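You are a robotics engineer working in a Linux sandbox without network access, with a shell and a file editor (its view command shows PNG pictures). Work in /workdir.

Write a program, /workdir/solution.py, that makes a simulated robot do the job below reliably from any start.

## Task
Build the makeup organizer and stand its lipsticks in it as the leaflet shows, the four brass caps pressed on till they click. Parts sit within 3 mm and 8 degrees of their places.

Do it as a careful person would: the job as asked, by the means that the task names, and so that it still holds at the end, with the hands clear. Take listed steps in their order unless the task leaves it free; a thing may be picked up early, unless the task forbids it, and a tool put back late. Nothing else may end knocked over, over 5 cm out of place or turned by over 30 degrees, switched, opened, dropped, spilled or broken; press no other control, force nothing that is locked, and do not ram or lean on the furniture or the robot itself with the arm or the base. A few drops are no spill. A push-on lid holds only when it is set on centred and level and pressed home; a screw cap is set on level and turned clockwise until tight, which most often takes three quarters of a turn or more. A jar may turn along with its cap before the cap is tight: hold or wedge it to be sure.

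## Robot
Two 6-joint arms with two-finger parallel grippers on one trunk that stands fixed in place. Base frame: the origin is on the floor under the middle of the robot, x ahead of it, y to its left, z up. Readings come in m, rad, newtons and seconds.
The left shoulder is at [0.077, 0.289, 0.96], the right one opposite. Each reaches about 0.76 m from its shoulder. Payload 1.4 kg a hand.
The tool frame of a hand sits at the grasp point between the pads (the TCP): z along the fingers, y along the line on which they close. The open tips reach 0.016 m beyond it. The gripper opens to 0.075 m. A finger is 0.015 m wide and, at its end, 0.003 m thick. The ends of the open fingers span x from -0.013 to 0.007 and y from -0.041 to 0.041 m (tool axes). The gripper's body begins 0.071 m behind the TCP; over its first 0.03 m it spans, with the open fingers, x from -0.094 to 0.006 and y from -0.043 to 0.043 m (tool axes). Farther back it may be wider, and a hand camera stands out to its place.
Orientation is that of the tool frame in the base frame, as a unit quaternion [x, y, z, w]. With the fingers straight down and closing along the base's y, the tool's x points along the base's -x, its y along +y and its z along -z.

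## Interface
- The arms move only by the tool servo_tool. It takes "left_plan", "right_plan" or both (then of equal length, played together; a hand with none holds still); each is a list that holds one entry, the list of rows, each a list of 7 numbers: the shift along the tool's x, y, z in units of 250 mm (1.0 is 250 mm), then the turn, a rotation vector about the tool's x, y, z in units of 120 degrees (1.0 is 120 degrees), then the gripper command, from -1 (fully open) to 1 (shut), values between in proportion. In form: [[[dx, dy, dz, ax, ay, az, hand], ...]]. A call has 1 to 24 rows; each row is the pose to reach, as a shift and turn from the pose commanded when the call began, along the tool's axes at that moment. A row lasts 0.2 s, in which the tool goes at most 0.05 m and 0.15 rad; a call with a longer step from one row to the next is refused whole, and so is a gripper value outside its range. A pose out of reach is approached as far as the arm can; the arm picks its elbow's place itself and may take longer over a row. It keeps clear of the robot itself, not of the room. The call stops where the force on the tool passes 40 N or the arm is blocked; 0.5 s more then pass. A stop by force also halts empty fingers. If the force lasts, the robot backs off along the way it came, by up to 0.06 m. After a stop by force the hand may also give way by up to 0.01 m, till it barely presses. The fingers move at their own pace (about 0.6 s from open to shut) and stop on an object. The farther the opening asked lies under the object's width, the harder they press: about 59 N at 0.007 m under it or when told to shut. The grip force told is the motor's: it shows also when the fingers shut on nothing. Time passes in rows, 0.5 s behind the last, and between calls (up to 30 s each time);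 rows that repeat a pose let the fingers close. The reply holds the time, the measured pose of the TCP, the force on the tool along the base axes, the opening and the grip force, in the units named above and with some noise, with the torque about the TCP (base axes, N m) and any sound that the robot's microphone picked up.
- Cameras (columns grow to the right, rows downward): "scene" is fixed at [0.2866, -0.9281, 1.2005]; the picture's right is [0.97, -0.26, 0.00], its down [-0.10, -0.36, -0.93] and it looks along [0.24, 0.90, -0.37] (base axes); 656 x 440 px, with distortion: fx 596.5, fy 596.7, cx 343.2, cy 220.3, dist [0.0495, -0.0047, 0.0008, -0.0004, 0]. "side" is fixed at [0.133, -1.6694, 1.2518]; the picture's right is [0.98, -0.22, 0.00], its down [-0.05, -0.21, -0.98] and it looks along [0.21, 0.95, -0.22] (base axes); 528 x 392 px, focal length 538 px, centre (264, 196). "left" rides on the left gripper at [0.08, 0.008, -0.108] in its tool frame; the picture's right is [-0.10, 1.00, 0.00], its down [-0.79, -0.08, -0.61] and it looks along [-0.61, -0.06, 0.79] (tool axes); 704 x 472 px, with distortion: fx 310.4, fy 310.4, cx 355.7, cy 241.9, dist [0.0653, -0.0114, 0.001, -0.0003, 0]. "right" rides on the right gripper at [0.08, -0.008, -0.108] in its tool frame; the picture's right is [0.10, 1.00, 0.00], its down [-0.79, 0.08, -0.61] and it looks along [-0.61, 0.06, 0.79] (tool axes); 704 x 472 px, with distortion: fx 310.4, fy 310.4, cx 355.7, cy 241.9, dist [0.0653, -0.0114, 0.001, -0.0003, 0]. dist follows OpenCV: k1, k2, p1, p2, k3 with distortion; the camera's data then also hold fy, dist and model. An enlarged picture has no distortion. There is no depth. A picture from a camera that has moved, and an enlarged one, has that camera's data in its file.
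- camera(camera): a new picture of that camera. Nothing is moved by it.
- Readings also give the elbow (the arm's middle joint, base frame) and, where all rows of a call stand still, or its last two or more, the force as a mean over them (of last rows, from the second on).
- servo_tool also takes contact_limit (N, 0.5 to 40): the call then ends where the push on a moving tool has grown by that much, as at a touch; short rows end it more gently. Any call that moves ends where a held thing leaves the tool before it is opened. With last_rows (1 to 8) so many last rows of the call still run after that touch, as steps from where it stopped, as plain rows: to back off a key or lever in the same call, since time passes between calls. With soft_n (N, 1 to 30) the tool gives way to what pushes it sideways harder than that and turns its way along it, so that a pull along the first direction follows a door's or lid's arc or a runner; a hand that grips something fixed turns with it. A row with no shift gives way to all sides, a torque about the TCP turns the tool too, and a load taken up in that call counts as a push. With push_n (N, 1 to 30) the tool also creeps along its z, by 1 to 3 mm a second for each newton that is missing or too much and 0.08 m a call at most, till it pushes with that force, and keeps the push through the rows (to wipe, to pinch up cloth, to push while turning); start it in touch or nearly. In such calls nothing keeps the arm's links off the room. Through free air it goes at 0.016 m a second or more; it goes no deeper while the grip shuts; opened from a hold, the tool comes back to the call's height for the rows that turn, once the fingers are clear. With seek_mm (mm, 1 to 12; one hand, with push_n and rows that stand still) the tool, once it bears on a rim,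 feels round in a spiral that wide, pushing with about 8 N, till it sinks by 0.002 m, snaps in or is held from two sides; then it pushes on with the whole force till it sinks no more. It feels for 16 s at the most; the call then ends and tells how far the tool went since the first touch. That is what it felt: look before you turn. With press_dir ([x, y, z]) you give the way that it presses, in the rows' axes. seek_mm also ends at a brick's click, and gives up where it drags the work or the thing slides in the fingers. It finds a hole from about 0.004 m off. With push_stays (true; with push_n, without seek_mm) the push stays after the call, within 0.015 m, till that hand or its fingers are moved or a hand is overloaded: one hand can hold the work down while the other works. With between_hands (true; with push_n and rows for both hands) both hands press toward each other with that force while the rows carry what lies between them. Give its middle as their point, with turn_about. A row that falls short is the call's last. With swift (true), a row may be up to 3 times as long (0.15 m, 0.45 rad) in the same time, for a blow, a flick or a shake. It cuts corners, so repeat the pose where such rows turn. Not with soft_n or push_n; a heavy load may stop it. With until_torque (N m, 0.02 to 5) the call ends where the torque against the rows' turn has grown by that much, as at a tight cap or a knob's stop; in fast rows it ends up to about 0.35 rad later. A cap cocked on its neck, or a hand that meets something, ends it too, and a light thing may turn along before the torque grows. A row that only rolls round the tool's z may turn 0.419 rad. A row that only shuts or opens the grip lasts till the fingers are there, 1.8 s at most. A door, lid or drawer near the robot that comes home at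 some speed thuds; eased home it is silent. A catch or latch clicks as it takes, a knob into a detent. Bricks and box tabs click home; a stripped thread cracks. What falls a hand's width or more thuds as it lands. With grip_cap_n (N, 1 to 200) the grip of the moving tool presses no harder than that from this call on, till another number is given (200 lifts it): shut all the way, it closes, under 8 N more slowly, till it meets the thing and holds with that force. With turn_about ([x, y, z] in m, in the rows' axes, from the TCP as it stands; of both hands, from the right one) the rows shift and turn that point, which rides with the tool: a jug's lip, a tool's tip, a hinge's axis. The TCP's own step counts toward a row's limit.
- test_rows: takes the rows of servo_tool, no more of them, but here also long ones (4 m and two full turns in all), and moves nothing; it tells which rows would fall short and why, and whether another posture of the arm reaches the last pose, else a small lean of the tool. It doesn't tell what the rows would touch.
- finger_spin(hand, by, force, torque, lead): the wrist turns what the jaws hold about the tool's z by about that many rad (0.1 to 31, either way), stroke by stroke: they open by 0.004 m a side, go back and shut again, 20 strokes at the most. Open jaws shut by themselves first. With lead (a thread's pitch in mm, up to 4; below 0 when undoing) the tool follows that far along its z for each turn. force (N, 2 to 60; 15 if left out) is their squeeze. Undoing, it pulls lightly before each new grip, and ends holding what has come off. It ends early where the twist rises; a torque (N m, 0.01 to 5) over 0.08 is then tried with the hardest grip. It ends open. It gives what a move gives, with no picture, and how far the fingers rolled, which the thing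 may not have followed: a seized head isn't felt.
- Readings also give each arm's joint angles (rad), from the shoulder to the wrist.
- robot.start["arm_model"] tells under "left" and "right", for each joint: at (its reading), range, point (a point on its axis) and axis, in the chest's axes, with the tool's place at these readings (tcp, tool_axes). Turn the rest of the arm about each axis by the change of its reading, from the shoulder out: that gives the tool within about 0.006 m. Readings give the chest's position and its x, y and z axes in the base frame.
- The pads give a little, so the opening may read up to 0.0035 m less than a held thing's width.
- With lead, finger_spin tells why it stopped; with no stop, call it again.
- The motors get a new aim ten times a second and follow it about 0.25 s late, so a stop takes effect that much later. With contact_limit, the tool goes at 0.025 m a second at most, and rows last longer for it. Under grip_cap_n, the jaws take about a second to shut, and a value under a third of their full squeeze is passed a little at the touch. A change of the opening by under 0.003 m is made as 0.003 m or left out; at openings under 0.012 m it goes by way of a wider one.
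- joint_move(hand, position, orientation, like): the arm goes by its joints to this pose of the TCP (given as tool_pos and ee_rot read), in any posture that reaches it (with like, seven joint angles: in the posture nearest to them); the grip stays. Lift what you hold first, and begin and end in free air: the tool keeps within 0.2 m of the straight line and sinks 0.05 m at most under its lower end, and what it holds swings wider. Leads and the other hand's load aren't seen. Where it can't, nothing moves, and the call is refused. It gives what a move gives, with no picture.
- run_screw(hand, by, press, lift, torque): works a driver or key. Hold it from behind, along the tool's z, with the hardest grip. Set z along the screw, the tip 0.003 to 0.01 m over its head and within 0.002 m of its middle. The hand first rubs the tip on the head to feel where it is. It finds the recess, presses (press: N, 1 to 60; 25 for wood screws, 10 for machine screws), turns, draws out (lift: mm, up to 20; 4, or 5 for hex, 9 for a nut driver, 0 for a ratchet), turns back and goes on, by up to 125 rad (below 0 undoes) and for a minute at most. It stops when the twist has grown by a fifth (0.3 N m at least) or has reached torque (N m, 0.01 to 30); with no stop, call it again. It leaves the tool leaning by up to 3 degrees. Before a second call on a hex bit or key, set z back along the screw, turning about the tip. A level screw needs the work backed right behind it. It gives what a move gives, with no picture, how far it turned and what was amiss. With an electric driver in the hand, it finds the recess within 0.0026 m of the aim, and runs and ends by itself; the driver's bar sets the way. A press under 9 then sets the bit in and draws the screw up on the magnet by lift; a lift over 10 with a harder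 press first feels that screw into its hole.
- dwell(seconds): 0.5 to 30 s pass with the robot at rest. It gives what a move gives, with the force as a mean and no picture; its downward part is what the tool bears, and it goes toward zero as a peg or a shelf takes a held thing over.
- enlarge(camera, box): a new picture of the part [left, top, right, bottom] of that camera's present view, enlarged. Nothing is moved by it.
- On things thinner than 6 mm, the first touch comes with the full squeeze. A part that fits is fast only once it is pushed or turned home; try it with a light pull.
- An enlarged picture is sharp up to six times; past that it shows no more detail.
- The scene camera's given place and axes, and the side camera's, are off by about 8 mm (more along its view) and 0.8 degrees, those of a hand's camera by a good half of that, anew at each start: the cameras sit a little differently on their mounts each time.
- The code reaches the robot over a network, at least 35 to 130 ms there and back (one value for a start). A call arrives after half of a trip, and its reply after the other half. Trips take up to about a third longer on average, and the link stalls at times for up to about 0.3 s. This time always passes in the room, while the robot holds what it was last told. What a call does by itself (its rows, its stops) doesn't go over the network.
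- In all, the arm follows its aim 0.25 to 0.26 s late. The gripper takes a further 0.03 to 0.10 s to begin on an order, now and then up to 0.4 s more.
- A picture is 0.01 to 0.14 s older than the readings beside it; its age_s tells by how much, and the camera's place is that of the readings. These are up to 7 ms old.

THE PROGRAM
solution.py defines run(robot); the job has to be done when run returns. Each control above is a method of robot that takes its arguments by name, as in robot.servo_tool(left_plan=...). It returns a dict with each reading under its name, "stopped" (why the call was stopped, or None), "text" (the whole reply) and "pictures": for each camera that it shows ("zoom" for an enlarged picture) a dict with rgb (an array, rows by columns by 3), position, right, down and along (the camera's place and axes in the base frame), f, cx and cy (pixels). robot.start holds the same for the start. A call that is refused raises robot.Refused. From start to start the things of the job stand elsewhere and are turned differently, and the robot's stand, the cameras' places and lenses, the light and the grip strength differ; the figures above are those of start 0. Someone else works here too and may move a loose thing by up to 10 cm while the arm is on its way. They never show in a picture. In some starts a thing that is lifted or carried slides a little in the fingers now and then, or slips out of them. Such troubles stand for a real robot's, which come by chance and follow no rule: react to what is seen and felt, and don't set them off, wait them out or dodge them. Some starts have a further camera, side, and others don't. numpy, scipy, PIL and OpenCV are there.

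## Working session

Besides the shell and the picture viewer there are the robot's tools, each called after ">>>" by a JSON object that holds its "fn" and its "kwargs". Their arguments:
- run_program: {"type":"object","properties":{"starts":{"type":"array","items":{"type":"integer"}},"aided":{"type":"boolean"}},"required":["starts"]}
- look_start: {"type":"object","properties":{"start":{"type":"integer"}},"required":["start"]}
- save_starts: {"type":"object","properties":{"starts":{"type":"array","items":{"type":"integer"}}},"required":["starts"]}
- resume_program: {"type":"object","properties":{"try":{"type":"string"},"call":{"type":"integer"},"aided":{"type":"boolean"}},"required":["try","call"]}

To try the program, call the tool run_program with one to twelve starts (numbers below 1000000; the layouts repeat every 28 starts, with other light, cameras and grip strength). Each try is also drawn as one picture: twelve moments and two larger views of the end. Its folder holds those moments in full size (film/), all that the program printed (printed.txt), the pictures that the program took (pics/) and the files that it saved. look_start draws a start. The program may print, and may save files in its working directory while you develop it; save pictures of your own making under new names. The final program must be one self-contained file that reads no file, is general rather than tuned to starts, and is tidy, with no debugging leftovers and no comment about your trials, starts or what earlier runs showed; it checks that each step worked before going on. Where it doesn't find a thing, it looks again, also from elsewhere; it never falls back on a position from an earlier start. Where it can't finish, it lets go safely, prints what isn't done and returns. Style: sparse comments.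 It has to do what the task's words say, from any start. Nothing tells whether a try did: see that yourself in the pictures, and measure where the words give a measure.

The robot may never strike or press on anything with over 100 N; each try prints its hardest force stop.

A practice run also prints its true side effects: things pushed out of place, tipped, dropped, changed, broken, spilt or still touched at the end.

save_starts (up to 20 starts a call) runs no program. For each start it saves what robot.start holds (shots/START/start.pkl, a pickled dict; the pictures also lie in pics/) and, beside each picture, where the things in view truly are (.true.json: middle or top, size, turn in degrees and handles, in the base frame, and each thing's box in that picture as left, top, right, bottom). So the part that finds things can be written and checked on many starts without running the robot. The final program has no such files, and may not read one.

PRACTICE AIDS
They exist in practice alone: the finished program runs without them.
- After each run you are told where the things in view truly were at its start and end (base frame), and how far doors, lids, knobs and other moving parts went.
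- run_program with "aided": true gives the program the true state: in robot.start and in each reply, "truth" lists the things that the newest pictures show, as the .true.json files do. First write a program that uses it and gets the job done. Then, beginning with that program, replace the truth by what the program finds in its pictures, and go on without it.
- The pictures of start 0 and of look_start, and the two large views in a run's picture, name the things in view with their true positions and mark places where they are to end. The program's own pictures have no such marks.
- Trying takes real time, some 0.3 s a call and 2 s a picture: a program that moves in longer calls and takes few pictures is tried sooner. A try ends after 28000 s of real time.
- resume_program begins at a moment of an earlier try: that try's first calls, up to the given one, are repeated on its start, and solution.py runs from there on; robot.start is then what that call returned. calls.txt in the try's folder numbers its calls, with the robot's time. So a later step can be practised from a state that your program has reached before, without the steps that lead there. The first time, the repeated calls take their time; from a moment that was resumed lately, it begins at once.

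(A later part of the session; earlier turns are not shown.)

View /tmp/m.png

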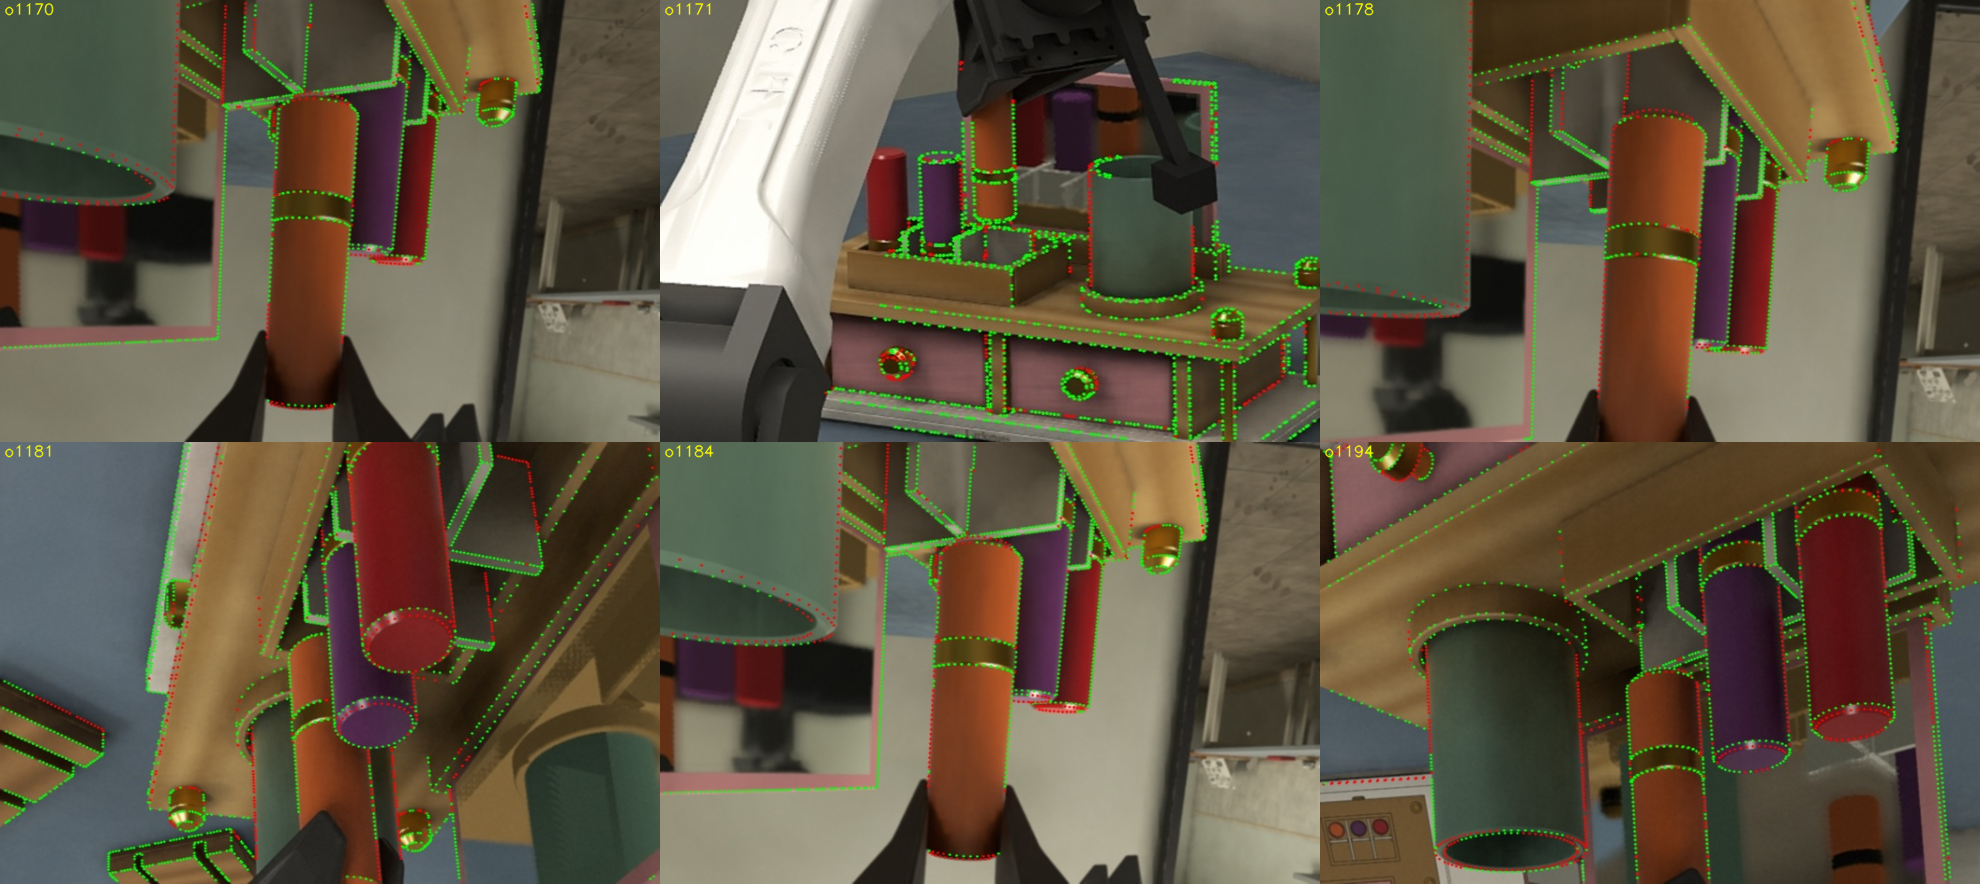

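```bash
cd /workdir; wc -l dev/src/*.py; cat dev/src/g_work.py
```

```text
   109 dev/src/a_geometry.py
   235 dev/src/b_shapes.py
   296 dev/src/c_vision.py
   256 dev/src/d_arm.py
   308 dev/src/e_scene.py
   615 dev/src/f_plan.py
   114 dev/src/fz_fit.py
   599 dev/src/g_work.py
  2532 total


# ---------------------------------------------------------------- the work

SURVEY = [(.33, .14, .98, -10, 0), (.5, .14, .98, -15, 18), (.5, .46, .98, 15, 18), (.33, .46, .98, 10, 0)]
SECOND_LOOKS = [(.58, .3, .99, 0, 35), (.52, .02, 1., -35, 33), (.5, .56, .98, 35, 25), (.42, .3, .94, 0, 5),
                (.38, .02, .96, -45, 10), (.6, .16, 1.02, -5, 42), (.3, .6, .97, 45, 5), (.27, .3, .95, 0, 0)]
HOMES = [(.06 + .29 * np.cos(a * DEG), .3 + .29 * np.sin(a * DEG), 1.01, a, 12) for a in (40, 60, 80, 100)]
STIRRED = {WALL: (0, 0, 0, 0, 1, 0), SHORT: (0, 0, 0, 0, 0, 2), **dict.fromkeys(LIPSTICKS, (1, 1, 0, .3, .3, 0))}
IN_HAND, PLATE_IN_HAND = np.array([[1, .15, 1, .5, 2, .5], [.7, .1, .7, .15, 1.2, .15]])
NUDGES = 6
DRAWER_PLAY = (.5, 8, .1, .1, .1, .6)
FRONT, ABOVE = np.array([[0, -.6, .8], [0, -.2, .98]])


def station(arm, x, y, z, yaw, tilt):
    return tool_pose([x, y * arm.side, z], yaw * arm.side, tilt)


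class Builder(Planner):
    def __init__(self, robot):
        super().__init__(robot)
        self.clicked, self.drags = set(), Counter()
        self.move, self.tries, self.sought = None, Counter(), set()
        self.inspected, self.given_up = False, set()
        self.homes = [self.choose_home(arm) for arm in self.arms]

    def choose_home(self, arm):
        """The resting pose in which the arm hides least of the table from the scene camera."""
        X = np.stack(np.meshgrid(np.linspace(.38, .6, 8), np.linspace(-.25, .3, 16), TABLE + .08), -1).reshape(-1, 3)
        homes, eye = [station(arm, *home) for home in HOMES], self.fixed[0].pose()[:3, 3]
        return min(homes, key=lambda T: hidden(eye, X, [(None, *s, .01) for s in hand(T, OPEN)], arm.balls(arm.solve(T)[0])).sum())

    def go(self, arm, T):
        q, room = arm.solve(T)
        if room < -.06:
            raise Trouble(f'out of the {arm.name} arm\'s reach')
        if arm.lost:
            arm.take_command()
        arm.glide(self.route(arm, q), .7 if arm.held else 1)

    def retire(self, *arms):
        for arm in arms:
            home = self.homes[self.arms.index(arm)]
            if not arm.held and np.linalg.norm(arm.tool.pose()[:3, 3] - home[:3, 3]) > .05:
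                self.go(arm, home)

    def other(self, arm):
        return self.arms[arm is self.arms[0]]

    def missing(self):
        return [b for b in self.bodies if b.parent is None and (not b.known or b.credit < 2) and b is not self.leaflet]

    def search(self, stations, enough=True):
        """Looks over the table from one place after another, till each thing has been seen twice."""
        for arm in self.arms:
            for place in stations:
                if enough and not self.missing():
                    return
                self.retire(self.other(arm))
                arm.opening = OPEN * (arm.aligned < 2)
                try:
                    self.go(arm, station(arm, *place))
                except Trouble as trouble:
                    log('   ', trouble)
                    continue
                self.scan(arm.camera)

    def survey(self):
        self.search(SURVEY, False)
        self.retire(*self.arms)
        self.scan(self.fixed[0])
        for camera in self.fixed[1:]:
            self.look(camera)
        self.find_leaflet()
        for k in range(0, len(SECOND_LOOKS), 2):
            log('missing', [(b.name, b.known) for b in self.missing()])
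            self.search(SECOND_LOOKS[k:k + 2])
            for body in self.missing():
                if k and body.shape is CAP:
                    body.known = False
        self.rack_home = self.racks[1].pose()

    def confirm(self, arm, body, points=None):
        for _ in range(2):
            if body in self.look(arm.camera, points)[1]:
                return
            points = None
        raise Trouble(f'the {body.name} is not where it was')

    def follow(self, arm, body, points=None):
        """Checks that the part is still held, and sees how it lies in the fingers. Gives the view, if it shows that."""
        if not self.move.holding():
            raise Trouble(f'the {body.name} has slipped out')
        view, seen = self.look(arm.camera, points)
        if body in seen:
            return view
        if points is not None:
            return self.follow(arm, body)

    def approach(self, arm, body, T, opening, rise):
        """Brings the open fingers to the pose T on the body."""
        self.retire(self.other(arm))
        arm.opening, planned = opening, body.pose() @ T
        self.go(arm, lifted(body.pose() @ T, rise))
        for _ in range(2):
            self.confirm(arm, body)
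            change = twist(inv(planned) @ body.pose() @ T)
            if np.linalg.norm(change[:3]) > .012 or np.linalg.norm(change[3:]) > 7 * DEG and len(body.shape.boxes):
                raise Trouble(f'the {body.name} has moved')
            arm.line(lifted(body.pose() @ T, rise - .025))
        arm.settle(lifted(body.pose() @ T, rise - .025), PAD, 2.5 * MM)
        arm.line(body.pose() @ T, pace=.2)
        return arm.settle(body.pose() @ T, PAD, 1.5 * MM)

    def pinch(self, move):
        arm, body, grips, rack, self.move = move.arm, move.body, move.grips, self.racks[1], move
        miss = self.approach(arm, body, move.T, move.opening, grips.rise[move.row])
        self.seen, reply = [], arm.grip(0, grips.squeeze)
        log('took', body.name, 'miss %.1f gap %.1f' % (miss / MM, arm.gap / MM), reply[arm.name + '_grasp_force'])
        if body.parent is rack:
            held, skewed = body.pose() @ move.T @ inv(move.G), abs(heading(move.T @ inv(move.G))) / DEG
            rack.shift(inv(rack.pose()) @ level(held) @ inv(level(body.pose())) @ rack.pose())
            body.shift(inv(body.pose()) @ held)
            rack.blur(ON_TABLE * (1 + skewed / 6))
            body.blur([skewed / 8, 0, 0, 0, 0, 0])
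        if not move.holding():
            arm.grip(move.opening)
            raise Trouble(f'the fingers missed the {body.name}')

    def take(self, move):
        arm, body, G = move.arm, move.body, move.G_put
        self.pinch(move)
        self.done.discard(body)
        body.shift(move.G @ inv(G))
        if body.parent in self.racks:
            move.origin = Seat(body.parent, level(body.local), 9.3, (8, 8, .5, 8, 8, 3), clear=24)
        else:
            move.origin = self.seats[body] if body.parent else Seat(None, body.local.copy(), clear=24)
        body.attach(arm.tool)
        slip = PLATE_IN_HAND if body.shape in PLATES else IN_HAND
        body.blur([.7, 3, .7, 3, slip[4] * .8, 3], G)
        fixed = [1, 3, 5] if len(body.shape.boxes) else [1, 3]
        H = adjoint(inv(G)) @ body.relative(arm.tool)[1]
        self.belief.observe(H[fixed], -twist(body.local @ G)[fixed], ((slip + .4) * np.repeat([MM, DEG], 3))[fixed])
        arm.held, arm.weight, body.play = body, move.grips.weight, (6 * slip, G)
        log('   in hand', twist(body.local @ G) / np.repeat([MM, DEG], 3))
        up = body.pose()[:3, 2] * max(.03, move.origin.mouth + .012) if move.origin.parent else EZ * .03
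        arm.line(pose(up) @ arm.tool.pose(), pace=.2, strict=False)
        body.blur(slip, G)
        self.follow(arm, body)
        log('   in hand', twist(body.local @ G) / np.repeat([MM, DEG], 3))

    def offset(self, body, seat):
        """Shift and turn of the body from its seat, in the seat's axes."""
        T = inv(seat.pose()) @ body.pose()
        return twist(inv(seat.axes) @ (T if len(body.shape.boxes) else T @ spin(-heading(T))) @ seat.axes)

    def cross_check(self, camera, body, points, first):
        """Refines the body's pose with a picture from another side; True if that agrees with the first view."""
        saved = self.belief.save()
        view, seen = self.look(camera, points)
        if body in seen or self.refit(view, body, .36) and (not first or Fit(first, [body], self.blockers).run(.42)):
            log('   cross', camera.name, body in seen)
            return True
        self.belief.restore(saved)
        return False

    def second_view(self, body, points, first=None):
        """Cross-checks with the fixed cameras to which the points show."""
        def shown(camera):
            others, balls = self.blockers()
            inside = (abs(camera.plain.project(apply(inv(camera.pose()), points)) / camera.plain.c - 1) < .9).all(1)
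            return (inside > hidden(camera.pose()[:3, 3], points, [o for o in others if o[0] is not body], balls)).mean()

        cameras = sorted(self.fixed, key=lambda c: -shown(c) - .2 * (c is self.fixed[0]))
        return any(self.cross_check(camera, body, points, first) for camera in cameras if shown(camera) > .2)

    def helper_view(self, arm, body, points, first):
        """Cross-checks with the other hand's camera, from the side of the fingers."""
        helper, sides = self.other(arm), unit(np.outer([1, -1], arm.tool.pose()[:3, 1]) + .8 * EZ)
        for _, T in itertools.islice(self.viewpoints(body, body.pose()[:3, 3] + EZ * 3 * MM, sides), 2):
            if self.visit(helper, T) and self.cross_check(helper.camera, body, points, first):
                break
        self.retire(helper)

    def visit(self, arm, T):
        """Takes the open hand to a viewpoint, if there is a route."""
        self.retire(self.other(arm))
        arm.opening = OPEN
        try:
            self.go(arm, T)
        except Trouble as trouble:
            log('   ', trouble)
            return False
        return True

    def keep_in_sight(self, arm, body):
        """Makes sure that the base or the deck has not gone from its place."""
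        for camera in (arm.camera, *self.fixed):
            if {body, body.parent} & set(self.seen):
                return
            view, seen = self.look(camera)
            if not {body, body.parent} & set(seen) and self.gone(view, body) and not self.refit(view, self.base, .36):
                raise Trouble(f'the {body.name} is not where it was')

    def line_up(self, fitting):
        """Brings the held part before its seat by sight."""
        arm, body, seat = fitting.arm, fitting.body, fitting.seat
        for k in range(3):
            arm.line(fitting.tool(fitting.aim), pace=.2, strict=False)
            if seat.parent:
                body.blur(body.play[0] / (3 if fitting.attempt and not k else 15), body.play[1])
                low = body.shape.hull * [1, 1, .5]
                points = np.vstack([apply(body.pose(), low), apply(seat.poses()[-1], low * 1.2)])
                first = self.follow(arm, body, points)
                log('   watch', self.offset(body, seat) / np.repeat([MM, DEG], 3), 'sd', body.spread(seat.parent))
                sure = self.second_view(body, points, first)
                if not k and (fitting.attempt or not sure and body.shape in PLATES):
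                    log('   fixed', self.offset(body, seat) / np.repeat([MM, DEG], 3), 'sd', body.spread(seat.parent))
                    self.helper_view(arm, body, points, first)
                log('   scene', self.offset(body, seat) / np.repeat([MM, DEG], 3), 'sd', body.spread(seat.parent))
            if length((fitting.state() - fitting.aim)[:2]) < (2.5 + 2 * k) * MM:
                break
        arm.settle(fitting.tool(fitting.aim), fitting.foot, .8 * MM, 3)

    def insert(self, arm, body, seat):
        for attempt in range(4):
            fitting = Fitting(arm, body, seat, attempt)
            self.line_up(fitting)
            if fitting.run():
                return
            self.base.blur(ON_TABLE * 1.5)
        raise Trouble(f'the {body.name} did not go in')

    def press(self, arm, cap, seat):
        """Pushes the held cap down its rod, harder and harder, till it clicks."""
        for force in (4, 7, 10, 13, 16, 20, 24):
            if 'snap' in self.sounds or 'click' in self.sounds:
                return self.clicked.add(cap)
            try:
                arm.play([arm.solve(seat.pose() @ inv(cap.local))[0]] * (6 if arm.lost else 3), -EZ * force, cap.local[:3, 3], free=False)
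            except Stopped as stop:
                log('   ', stop)
            log('   press', force, self.offset(cap, seat) / np.repeat([MM, DEG], 3), self.sounds)
        raise Trouble('the cap did not click')

    def let_go(self, move):
        """Opens the fingers as far as there is room, and leaves the part to come to rest in its seat."""
        arm, body, seat, grips = move.arm, move.body, move.seat, move.grips
        arm.relax()
        gaps = np.minimum(grips.release[move.row] + np.arange(4) * 3 * MM, OPEN)
        tools = lifted(arm.tool.pose(), np.repeat([0, .01, .02], len(gaps)))
        room = distances(hand(tools, np.tile(gaps, 3)), self.obstacles(None, [body])[:-1], ROOM).reshape(-1, len(gaps)).min(0)
        arm.held, arm.weight = None, 0.
        body.attach(seat.parent)
        arm.grip(gaps[np.minimum(room, (gaps - grips.width[move.row]) / 2).argmax()])
        miss = twist(inv(seat.poses()[-1]) @ body.pose())
        body.blur([1, 1, 1 + abs(miss[2]) / MM, 2, 2, 2])
        self.belief.observe(body.relative(seat.parent)[1], -miss, seat.play * np.repeat([MM, DEG], 3))
        body.play = (np.array([3, 3, 3, 4, 4, 4]), I4) if seat.parent else LOOSE
        self.base.blur(ON_TABLE * .7)
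        for other in self.done:
            other.blur(STIRRED.get(other.shape, 0))
        arm.rise(grips.rise[move.row])

    def carry_out(self, move):
        """Makes the move, or the first of those that clear its way."""
        if move.in_way:
            return self.set_aside(move.in_way, move.body, move.ground())
        self.take(move)
        self.reserved.pop(move.body, None)
        self.put_down(move)

    def put_down(self, move):
        arm, body, seat = move.arm, move.body, move.seat
        self.go(arm, seat.poses()[0] @ inv(body.local))
        body.blur(body.play[0] / 15, body.play[1])
        self.follow(arm, body)
        if seat.parent:
            self.keep_in_sight(arm, seat.parent)
        self.sounds = ''
        self.tries[body] += 1
        self.insert(arm, body, seat)
        if body.shape is CAP and seat.parent:
            self.press(arm, body, seat)
        self.let_go(move)
        if body not in self.clicked and body not in self.look(arm.camera)[1]:
            self.look_for(body)
        log('placed', body.name, self.offset(body, seat) / np.repeat([MM, DEG], 3))
        for part in self.done | {body}:
            self.check(part)

    def set_aside(self, things, owner, ground):
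        """Moves one of the things off the patches of ground that the owner needs."""
        self.reserved[owner], moves = ground, []
        self.waiting.append(owner)
        for body in things:
            try:
                moves.append(self.plan(body, True))
            except Trouble:
< truncated lines 312-317 >
...lf.carry_out(moves[-1])

    def push_in(self, drawer):
        """Pushes a drawer home by its knob, with the fingers shut."""
        seat = self.seats[drawer]
        out = self.offset(drawer, seat)[2] / MM
        way = Seat(self.base, seat.T @ mm(0, 0, -1.2), way=[(0, -out - 10, 40), (0, -out - 10, 0), (0, 1, 0)])
        options = [(arm, *self.assess(arm, drawer, way, KNOB_PUSH)) for arm in self.arms]
        arm, cost, in_way = min(options, key=lambda option: option[1].min())
        if not np.isfinite(cost.min()):
            raise Trouble('no way to push the drawer in')
        row = cost.argmin()
        G = KNOB_PUSH.T[row, 0]
        log('push', arm.name, 'tilt %.0f' % (np.arccos(-G[2, 2]) / DEG), 'cost %.1f' % cost.min(), in_way[row, 0])
        if in_way[row, 0]:
            return self.set_aside(in_way[row, 0], drawer, [apply(T @ G, PALM.hull) for T in way.poses()])
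        self.move = Move(arm, drawer, row, G, G, 0)
        self.approach(arm, drawer, mm(0, -10, 0) @ G, 0, .04)
        for depth in (-4, min(6 + 2 * self.tries[drawer, 'push'], 14)):
            arm.line(way.pose() @ mm(0, depth, 0) @ G, pace=.1, push=way.pose()[:3, 1] * .4, point=PAD, free=False, strict=False)
            log('   pushed', twist(inv(way.pose()) @ arm.tool.pose() @ inv(G)) / np.repeat([MM, DEG], 3))
        self.tries[drawer, 'push'] += 1
        left = np.clip(-(inv(way.pose()) @ arm.tool.pose() @ inv(G))[1, 3], 0, out * MM)
        drawer.put(self.base, way.T @ pose(-EY * left), np.multiply(DRAWER_PLAY, [1, .4, 1, 1, 1, 1]))
        drawer.play = DRAWER_PLAY, I4
        self.base.blur(ON_TABLE * 2)
        arm.line(way.pose() @ pose(-EY * (left + .015)) @ G, way.pose() @ pose([0, -left - .02, .045]) @ G, pace=.25, strict=False)
        self.inspect([drawer], KNOB[0], FRONT)
        if drawer not in self.done:
            raise Trouble('the drawer is not shut')

    def inspect(self, parts, spot, side):
        """Looks at a spot on each of the seated parts from about that side of the organizer, and judges them anew."""
        point, unseen = np.mean([apply(b.pose(), spot) for b in parts], 0), set(parts)
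        for arm, T in itertools.islice(self.viewpoints(parts[0], point, [self.base.pose()[:3, :3] @ side]), 3):
            if self.visit(arm, T):
                view, seen = self.look(arm.camera)
                unseen -= set(seen)
                for part in [b for b in unseen if b.shape is not DRAWER and self.gone(view, b)]:
                    self.look_for(part)
                    unseen.remove(part)
                if not unseen & {*self.drawers, *self.lipsticks, *self.shorts}:
                    break
        for part in parts:
            if part not in unseen:
                self.check(part)
            log('   inspected', part.name, part not in unseen, part in self.done, self.offset(part, self.seats[part]) / np.repeat([MM, DEG], 3), part.spread(part.parent))

    def inspect_drawers(self):
        drawers = [b for b in self.drawers if b in self.done - self.given_up]
        for drawer in drawers:
            drawer.blur(np.multiply(DRAWER_PLAY, [1, .5, 1, 1, 1, 1]))
        if drawers:
            self.inspect(drawers, KNOB[0], FRONT)

    def make_site(self, urgent=()):
        """One move toward having the base where the arms can work on it; False if none is needed."""
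        move, path = self.plan_site(2 + 3 * self.drags[self.base], urgent) or (None, self.base.pose()[None])
        if not move and len(self.family(self.base)) == 1:
            return False
        in_way = self.shut_in(path[-1]) + list(move.in_way if move else ())
        if in_way:
            ground = [apply(path, BASE.hull).reshape(-1, 3), apply(path[-1], WORKSPACE)]
            self.set_aside(in_way, self.base, ground + (move.ground() if move else []))
        elif move:
            self.drag(self.base, move, path, 4.5 + .8 * sum(GRIPS[b.shape].weight for b in self.family(self.base)[1:]))
            self.inspect_drawers()
        self.sited = not in_way and not move
        return not self.sited

    def shift_rack(self, wanted):
        """One move toward having the mirror's rack where the wanted thing can be taken; False if none helps."""
        rack = self.racks[1]
        near = np.linalg.norm(wanted.pose()[:2, 3] - rack.pose()[:2, 3]) < .25
        if self.mirror.parent is not rack or not near or self.ease(wanted) < 6.5 + self.drags[rack]:
            return False
        move, path = self.plan_rack(wanted) or (None, None)
        if move and move.in_way:
            swept = apply(path @ inv(rack.pose()) @ self.mirror.pose(), MIRROR.hull * [1, 25, 1])
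            self.set_aside(move.in_way, rack, [swept.reshape(-1, 3)] + move.ground())
        elif move:
            self.drag(rack, move, path, 1)
        return bool(move)

    def drag(self, thing, move, path, force):
        """Slides the base or a rack along the path, by itself or by a part that stands in it."""
        arm = move.arm
        self.pinch(move)
        tool, way = inv(thing.pose()) @ arm.tool.pose(), unit(path[-1, :3, 3] - path[-2, :3, 3])
        thing.attach(arm.tool)
        try:
            arm.line(*path[1:] @ tool, pace=.15, strict=False, push=(way - EZ / 3) * force, point=PAD, free=False)
            log('dragged', thing.name, twist(inv(path[-1]) @ thing.pose()) / np.repeat([MM, DEG], 3))
            if move.body is self.mirror:
                T = self.mirror.pose()
                arm.line(level(T) @ AWAY @ inv(T) @ arm.tool.pose(), pace=.2, strict=False, free=False)
                self.mirror.put(thing, level(self.mirror.local) @ AWAY, IN_SLOT)
            arm.relax()
        finally:
            T = level(thing.pose())
            thing.put(None, lifted(T, path[0, 2, 3] - T[2, 3]), [6, 6, 3, .5, .5, 4])
            for part in self.family(thing)[1:]:
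                part.blur(*part.play or [IN_SLOT])
            arm.grip(move.opening)
            arm.rise(move.grips.rise[move.row])
        self.reserved = {}
        self.drags[thing] += 1
        self.confirm(arm, thing)
        self.look(self.fixed[0])
        log('now at', thing.pose()[:3, 3], heading(thing.pose()) / DEG)

    def check(self, body):
        """Counts a part as done while it is seen in its seat."""
        seat = self.seats[body]
        d, leeway = self.offset(body, seat), np.clip(.25 * (self.tries[body] - 1) + .5 * (body in self.done), 0, .5)
        aside = length(d[:2]) + abs(d[5]) * LEAD_IN.get(body.shape, [0])[0] / 2
        if body.known and body.parent is seat.parent and aside < (2.3 + leeway) * MM and abs(d[2]) < (1.9 + leeway) * MM \
                and abs(d[3:]).max() < (6 + 2 * leeway) * DEG and (body.shape is not CAP or body in self.clicked):
            self.reserved = self.reserved if body in self.done else {}
            self.done.add(body)
            body.play = (np.multiply(STIRRED[body.shape], 3), I4) if body.shape in STIRRED else body.play if body.shape is DRAWER else None
        elif body.shape in (*STIRRED, DRAWER) and body not in self.given_up and not (body.shape is WALL and self.deck in self.done):
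            self.done.discard(body)

    def nudge_rack(self):
        """Pushes the mirror's empty rack a step back toward where it first stood."""
        rack = self.racks[1]
        nudge = self.plan_nudge()
        self.tries[rack] += 1 if nudge else NUDGES
        if not nudge:
            return
        arm, tools, after = nudge[0], *(inv(rack.pose()) @ T for T in nudge[1:])
        self.approach(arm, rack, tools[1], 0, .04)
        arm.line(*rack.pose() @ tools[2:], pace=.12, free=False, strict=False)
        back = between(*rack.pose() @ tools[[3, 1]], [.3, .4])
        log('nudge', arm.name, twist(after)[[0, 1, 5]] / [MM, MM, DEG])
        before = rack.pose()
        rack.shift(after)
        rack.blur(ON_TABLE * 6)
        arm.line(back[0], lifted(back[1], .05), pace=.2, strict=False)
        self.look_for(rack)
        log('nudged', twist(inv(before) @ rack.pose())[[0, 1, 5]] / [MM, MM, DEG], self.astray(rack.pose()))

    def advance(self, todo):
        """One move toward the seats of the parts of a step."""
        if not self.sited and self.deck.parent is None and self.make_site():
            return
        for body in todo:
            if body.shape is DRAWER and body.parent is self.base:
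                return self.push_in(body)
        pairs = [(todo[0], todo[0])]
        if len(todo) > 1:
            take = {b: np.array([self.assess(arm, b)[0].min(1) for arm in self.arms]) for b in todo}
            put = {b: np.array([self.assess(arm, b, self.seats[b])[0].min(1) for arm in self.arms]) for b in todo}
            loose = [b for b in todo if b not in self.family(self.base)]
            pairs = [(a, b) for a in todo for b in todo if a is b or a.shape is b.shape and a in loose and b in loose]
            pairs.sort(key=lambda p: min((take[p[0]] + put[p[1]]).min(), take[p[0]].min() + put[p[1]].min() + 5) - 3 * (p[0] is self.lipsticks[1]))
        if self.shift_rack(pairs[0][0]):
            return
        for body, owner in pairs[:4]:
            self.seats[body], self.seats[owner] = self.seats[owner], self.seats[body]
            try:
                move = self.plan(body)
            except Trouble:
                self.seats[body], self.seats[owner] = self.seats[owner], self.seats[body]
                continue
            return self.carry_out(move)
        if not self.make_site(todo):
            raise Trouble(f'no way to move the {todo[0].name}')

    def look_for(self, body):
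        """Looks at the body's last place from several sides, and then all over the table."""
        gone = not body.known
        for arm, T in itertools.islice(self.viewpoints(body, apply(body.pose(), body.shape.centre * [1, 1, 1.6])), 3):
            if self.visit(arm, T):
                view, seen = self.look(arm.camera)
                gone = not body.known or self.gone(view, body)
                if body in seen or gone and body.parent is None and self.find(view, body):
                    return
        if body.parent and not gone:
            return
        self.lose(body)
        self.search(SURVEY + SECOND_LOOKS)

    def lose(self, body):
        body.attach(None)
        body.play = LOOSE
        self.done.discard(body)
        for b in self.family(body):
            b.known = False

    def unload(self, move):
        """Gets rid of a part that didn't arrive: into its seat after all, back where it was, or down on the spot."""
        arm, body, way = move.arm, move.body, move.seat.poses()
        move.returns += 1
        if np.linalg.norm(body.pose()[:3, 3] - way[-1, :3, 3]) < np.linalg.norm(way[0, :3, 3] - way[-1, :3, 3]):
            arm.line(*way[[len(way) - 3, 0]] @ inv(body.local), pace=.15, strict=False, free=False)
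        for camera in (arm.camera, self.fixed[0]):
            self.scan(camera)
        if move.returns > 4:
            move.seat = Seat(None, lifted(level(body.pose()), TABLE - body.pose()[2, 3]))
            Fitting(arm, body, move.seat, 0).advance(2, MM, -3 * MM)
            return self.let_go(move)
        if move.returns > 1 + (body.shape in PLATES) or not self.base.known:
            move.seat = move.origin
        self.put_down(move)

    def recover(self):
        """Frees the hand after a move that went wrong, and finds out where the part is."""
        move, arm, body = self.move, self.move.arm, self.move.body
        self.failed.append((arm, body, move.row))
        if arm.lost:
            arm.take_command()
        if arm.held and move.holding():
            self.unload(move)
        elif arm.held:
            arm.held, arm.weight = None, 0.
            self.lose(body)
            self.look_for(body)
        elif body not in self.seen:
            self.look_for(body)
        if body in self.seats:
            self.check(body)

    def todo(self):
        return next(filter(None, ([b for b in step if b not in self.done] for step in self.steps)), [])

    def next_move(self):
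        """False once nothing is left to do."""
        lost, todo, rack = {b for b in self.bodies if not b.known and b.parent is None}, self.todo(), self.racks[1]
        self.waiting, self.future, self.ignored = [], [], []
        if self.rack_home is None:
            self.survey()
        elif self.move:
            self.recover()
        elif lost - self.sought or any(not b.known for b in todo + [self.base]):
            self.sought = lost
            self.search(SURVEY + SECOND_LOOKS)
            if any(not b.known for b in self.todo() + [self.base]):
                raise Trouble('a part is not to be found')
        elif todo:
            self.sought, self.inspected = self.sought & lost, False
            self.advance(todo)
        elif rack.known and self.astray(rack.pose()) > .88 and self.tries[rack] < NUDGES:
            self.nudge_rack()
        elif not self.inspected:
            self.inspect_drawers()
            self.inspect([*self.lipsticks, *self.shorts, self.long, self.cup, self.mirror], EZ * .04, ABOVE)
            self.inspected = True
        else:
            return False
        self.move = None
        return True

    def work(self):
        """Makes move after move, as long as they lead somewhere."""
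        stalled = most = 0
        while stalled < 60:
            try:
                if not self.next_move():
                    return
                checkpoint(self)
                stalled += 1
            except Exception as trouble:
                print('Trouble:', trouble)
                log('TROUBLE', trouble, '' if isinstance(trouble, Trouble) else __import__('traceback').format_exc())
                stalled, self.reserved = stalled + 4, {}
            if len(self.done) > most:
                stalled, most = 0, len(self.done)
            if stalled > 28 and not self.move:
                # A part that stands in its seat, but not well enough, is left so.
                seated = {b for b in self.todo() if b.parent is self.seats[b].parent and b.shape not in (WALL, DECK)}
                if not seated:
                    return
                log('GIVE UP', [b.name for b in seated])
                self.given_up |= seated
                self.done |= seated
                stalled = 0

    def finish(self):
        """Sets down whatever is still held, clears the hands and tells what isn't done."""
        for arm in self.arms:
            try:
                if arm.held:
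                    self.move.returns = 9
                    self.recover()
                self.retire(arm)
            except Exception as trouble:
                print('Trouble:', trouble)
        left = [b.name for b in self.seats if b not in self.done - self.given_up]
        print('Not done: ' + ', '.join(left) if left else 'The organizer is built.')
        if self.rack_home is not None and self.astray(self.racks[1].pose()) > 1:
            print("Not done: the mirror's rack is not back in its place.")
```

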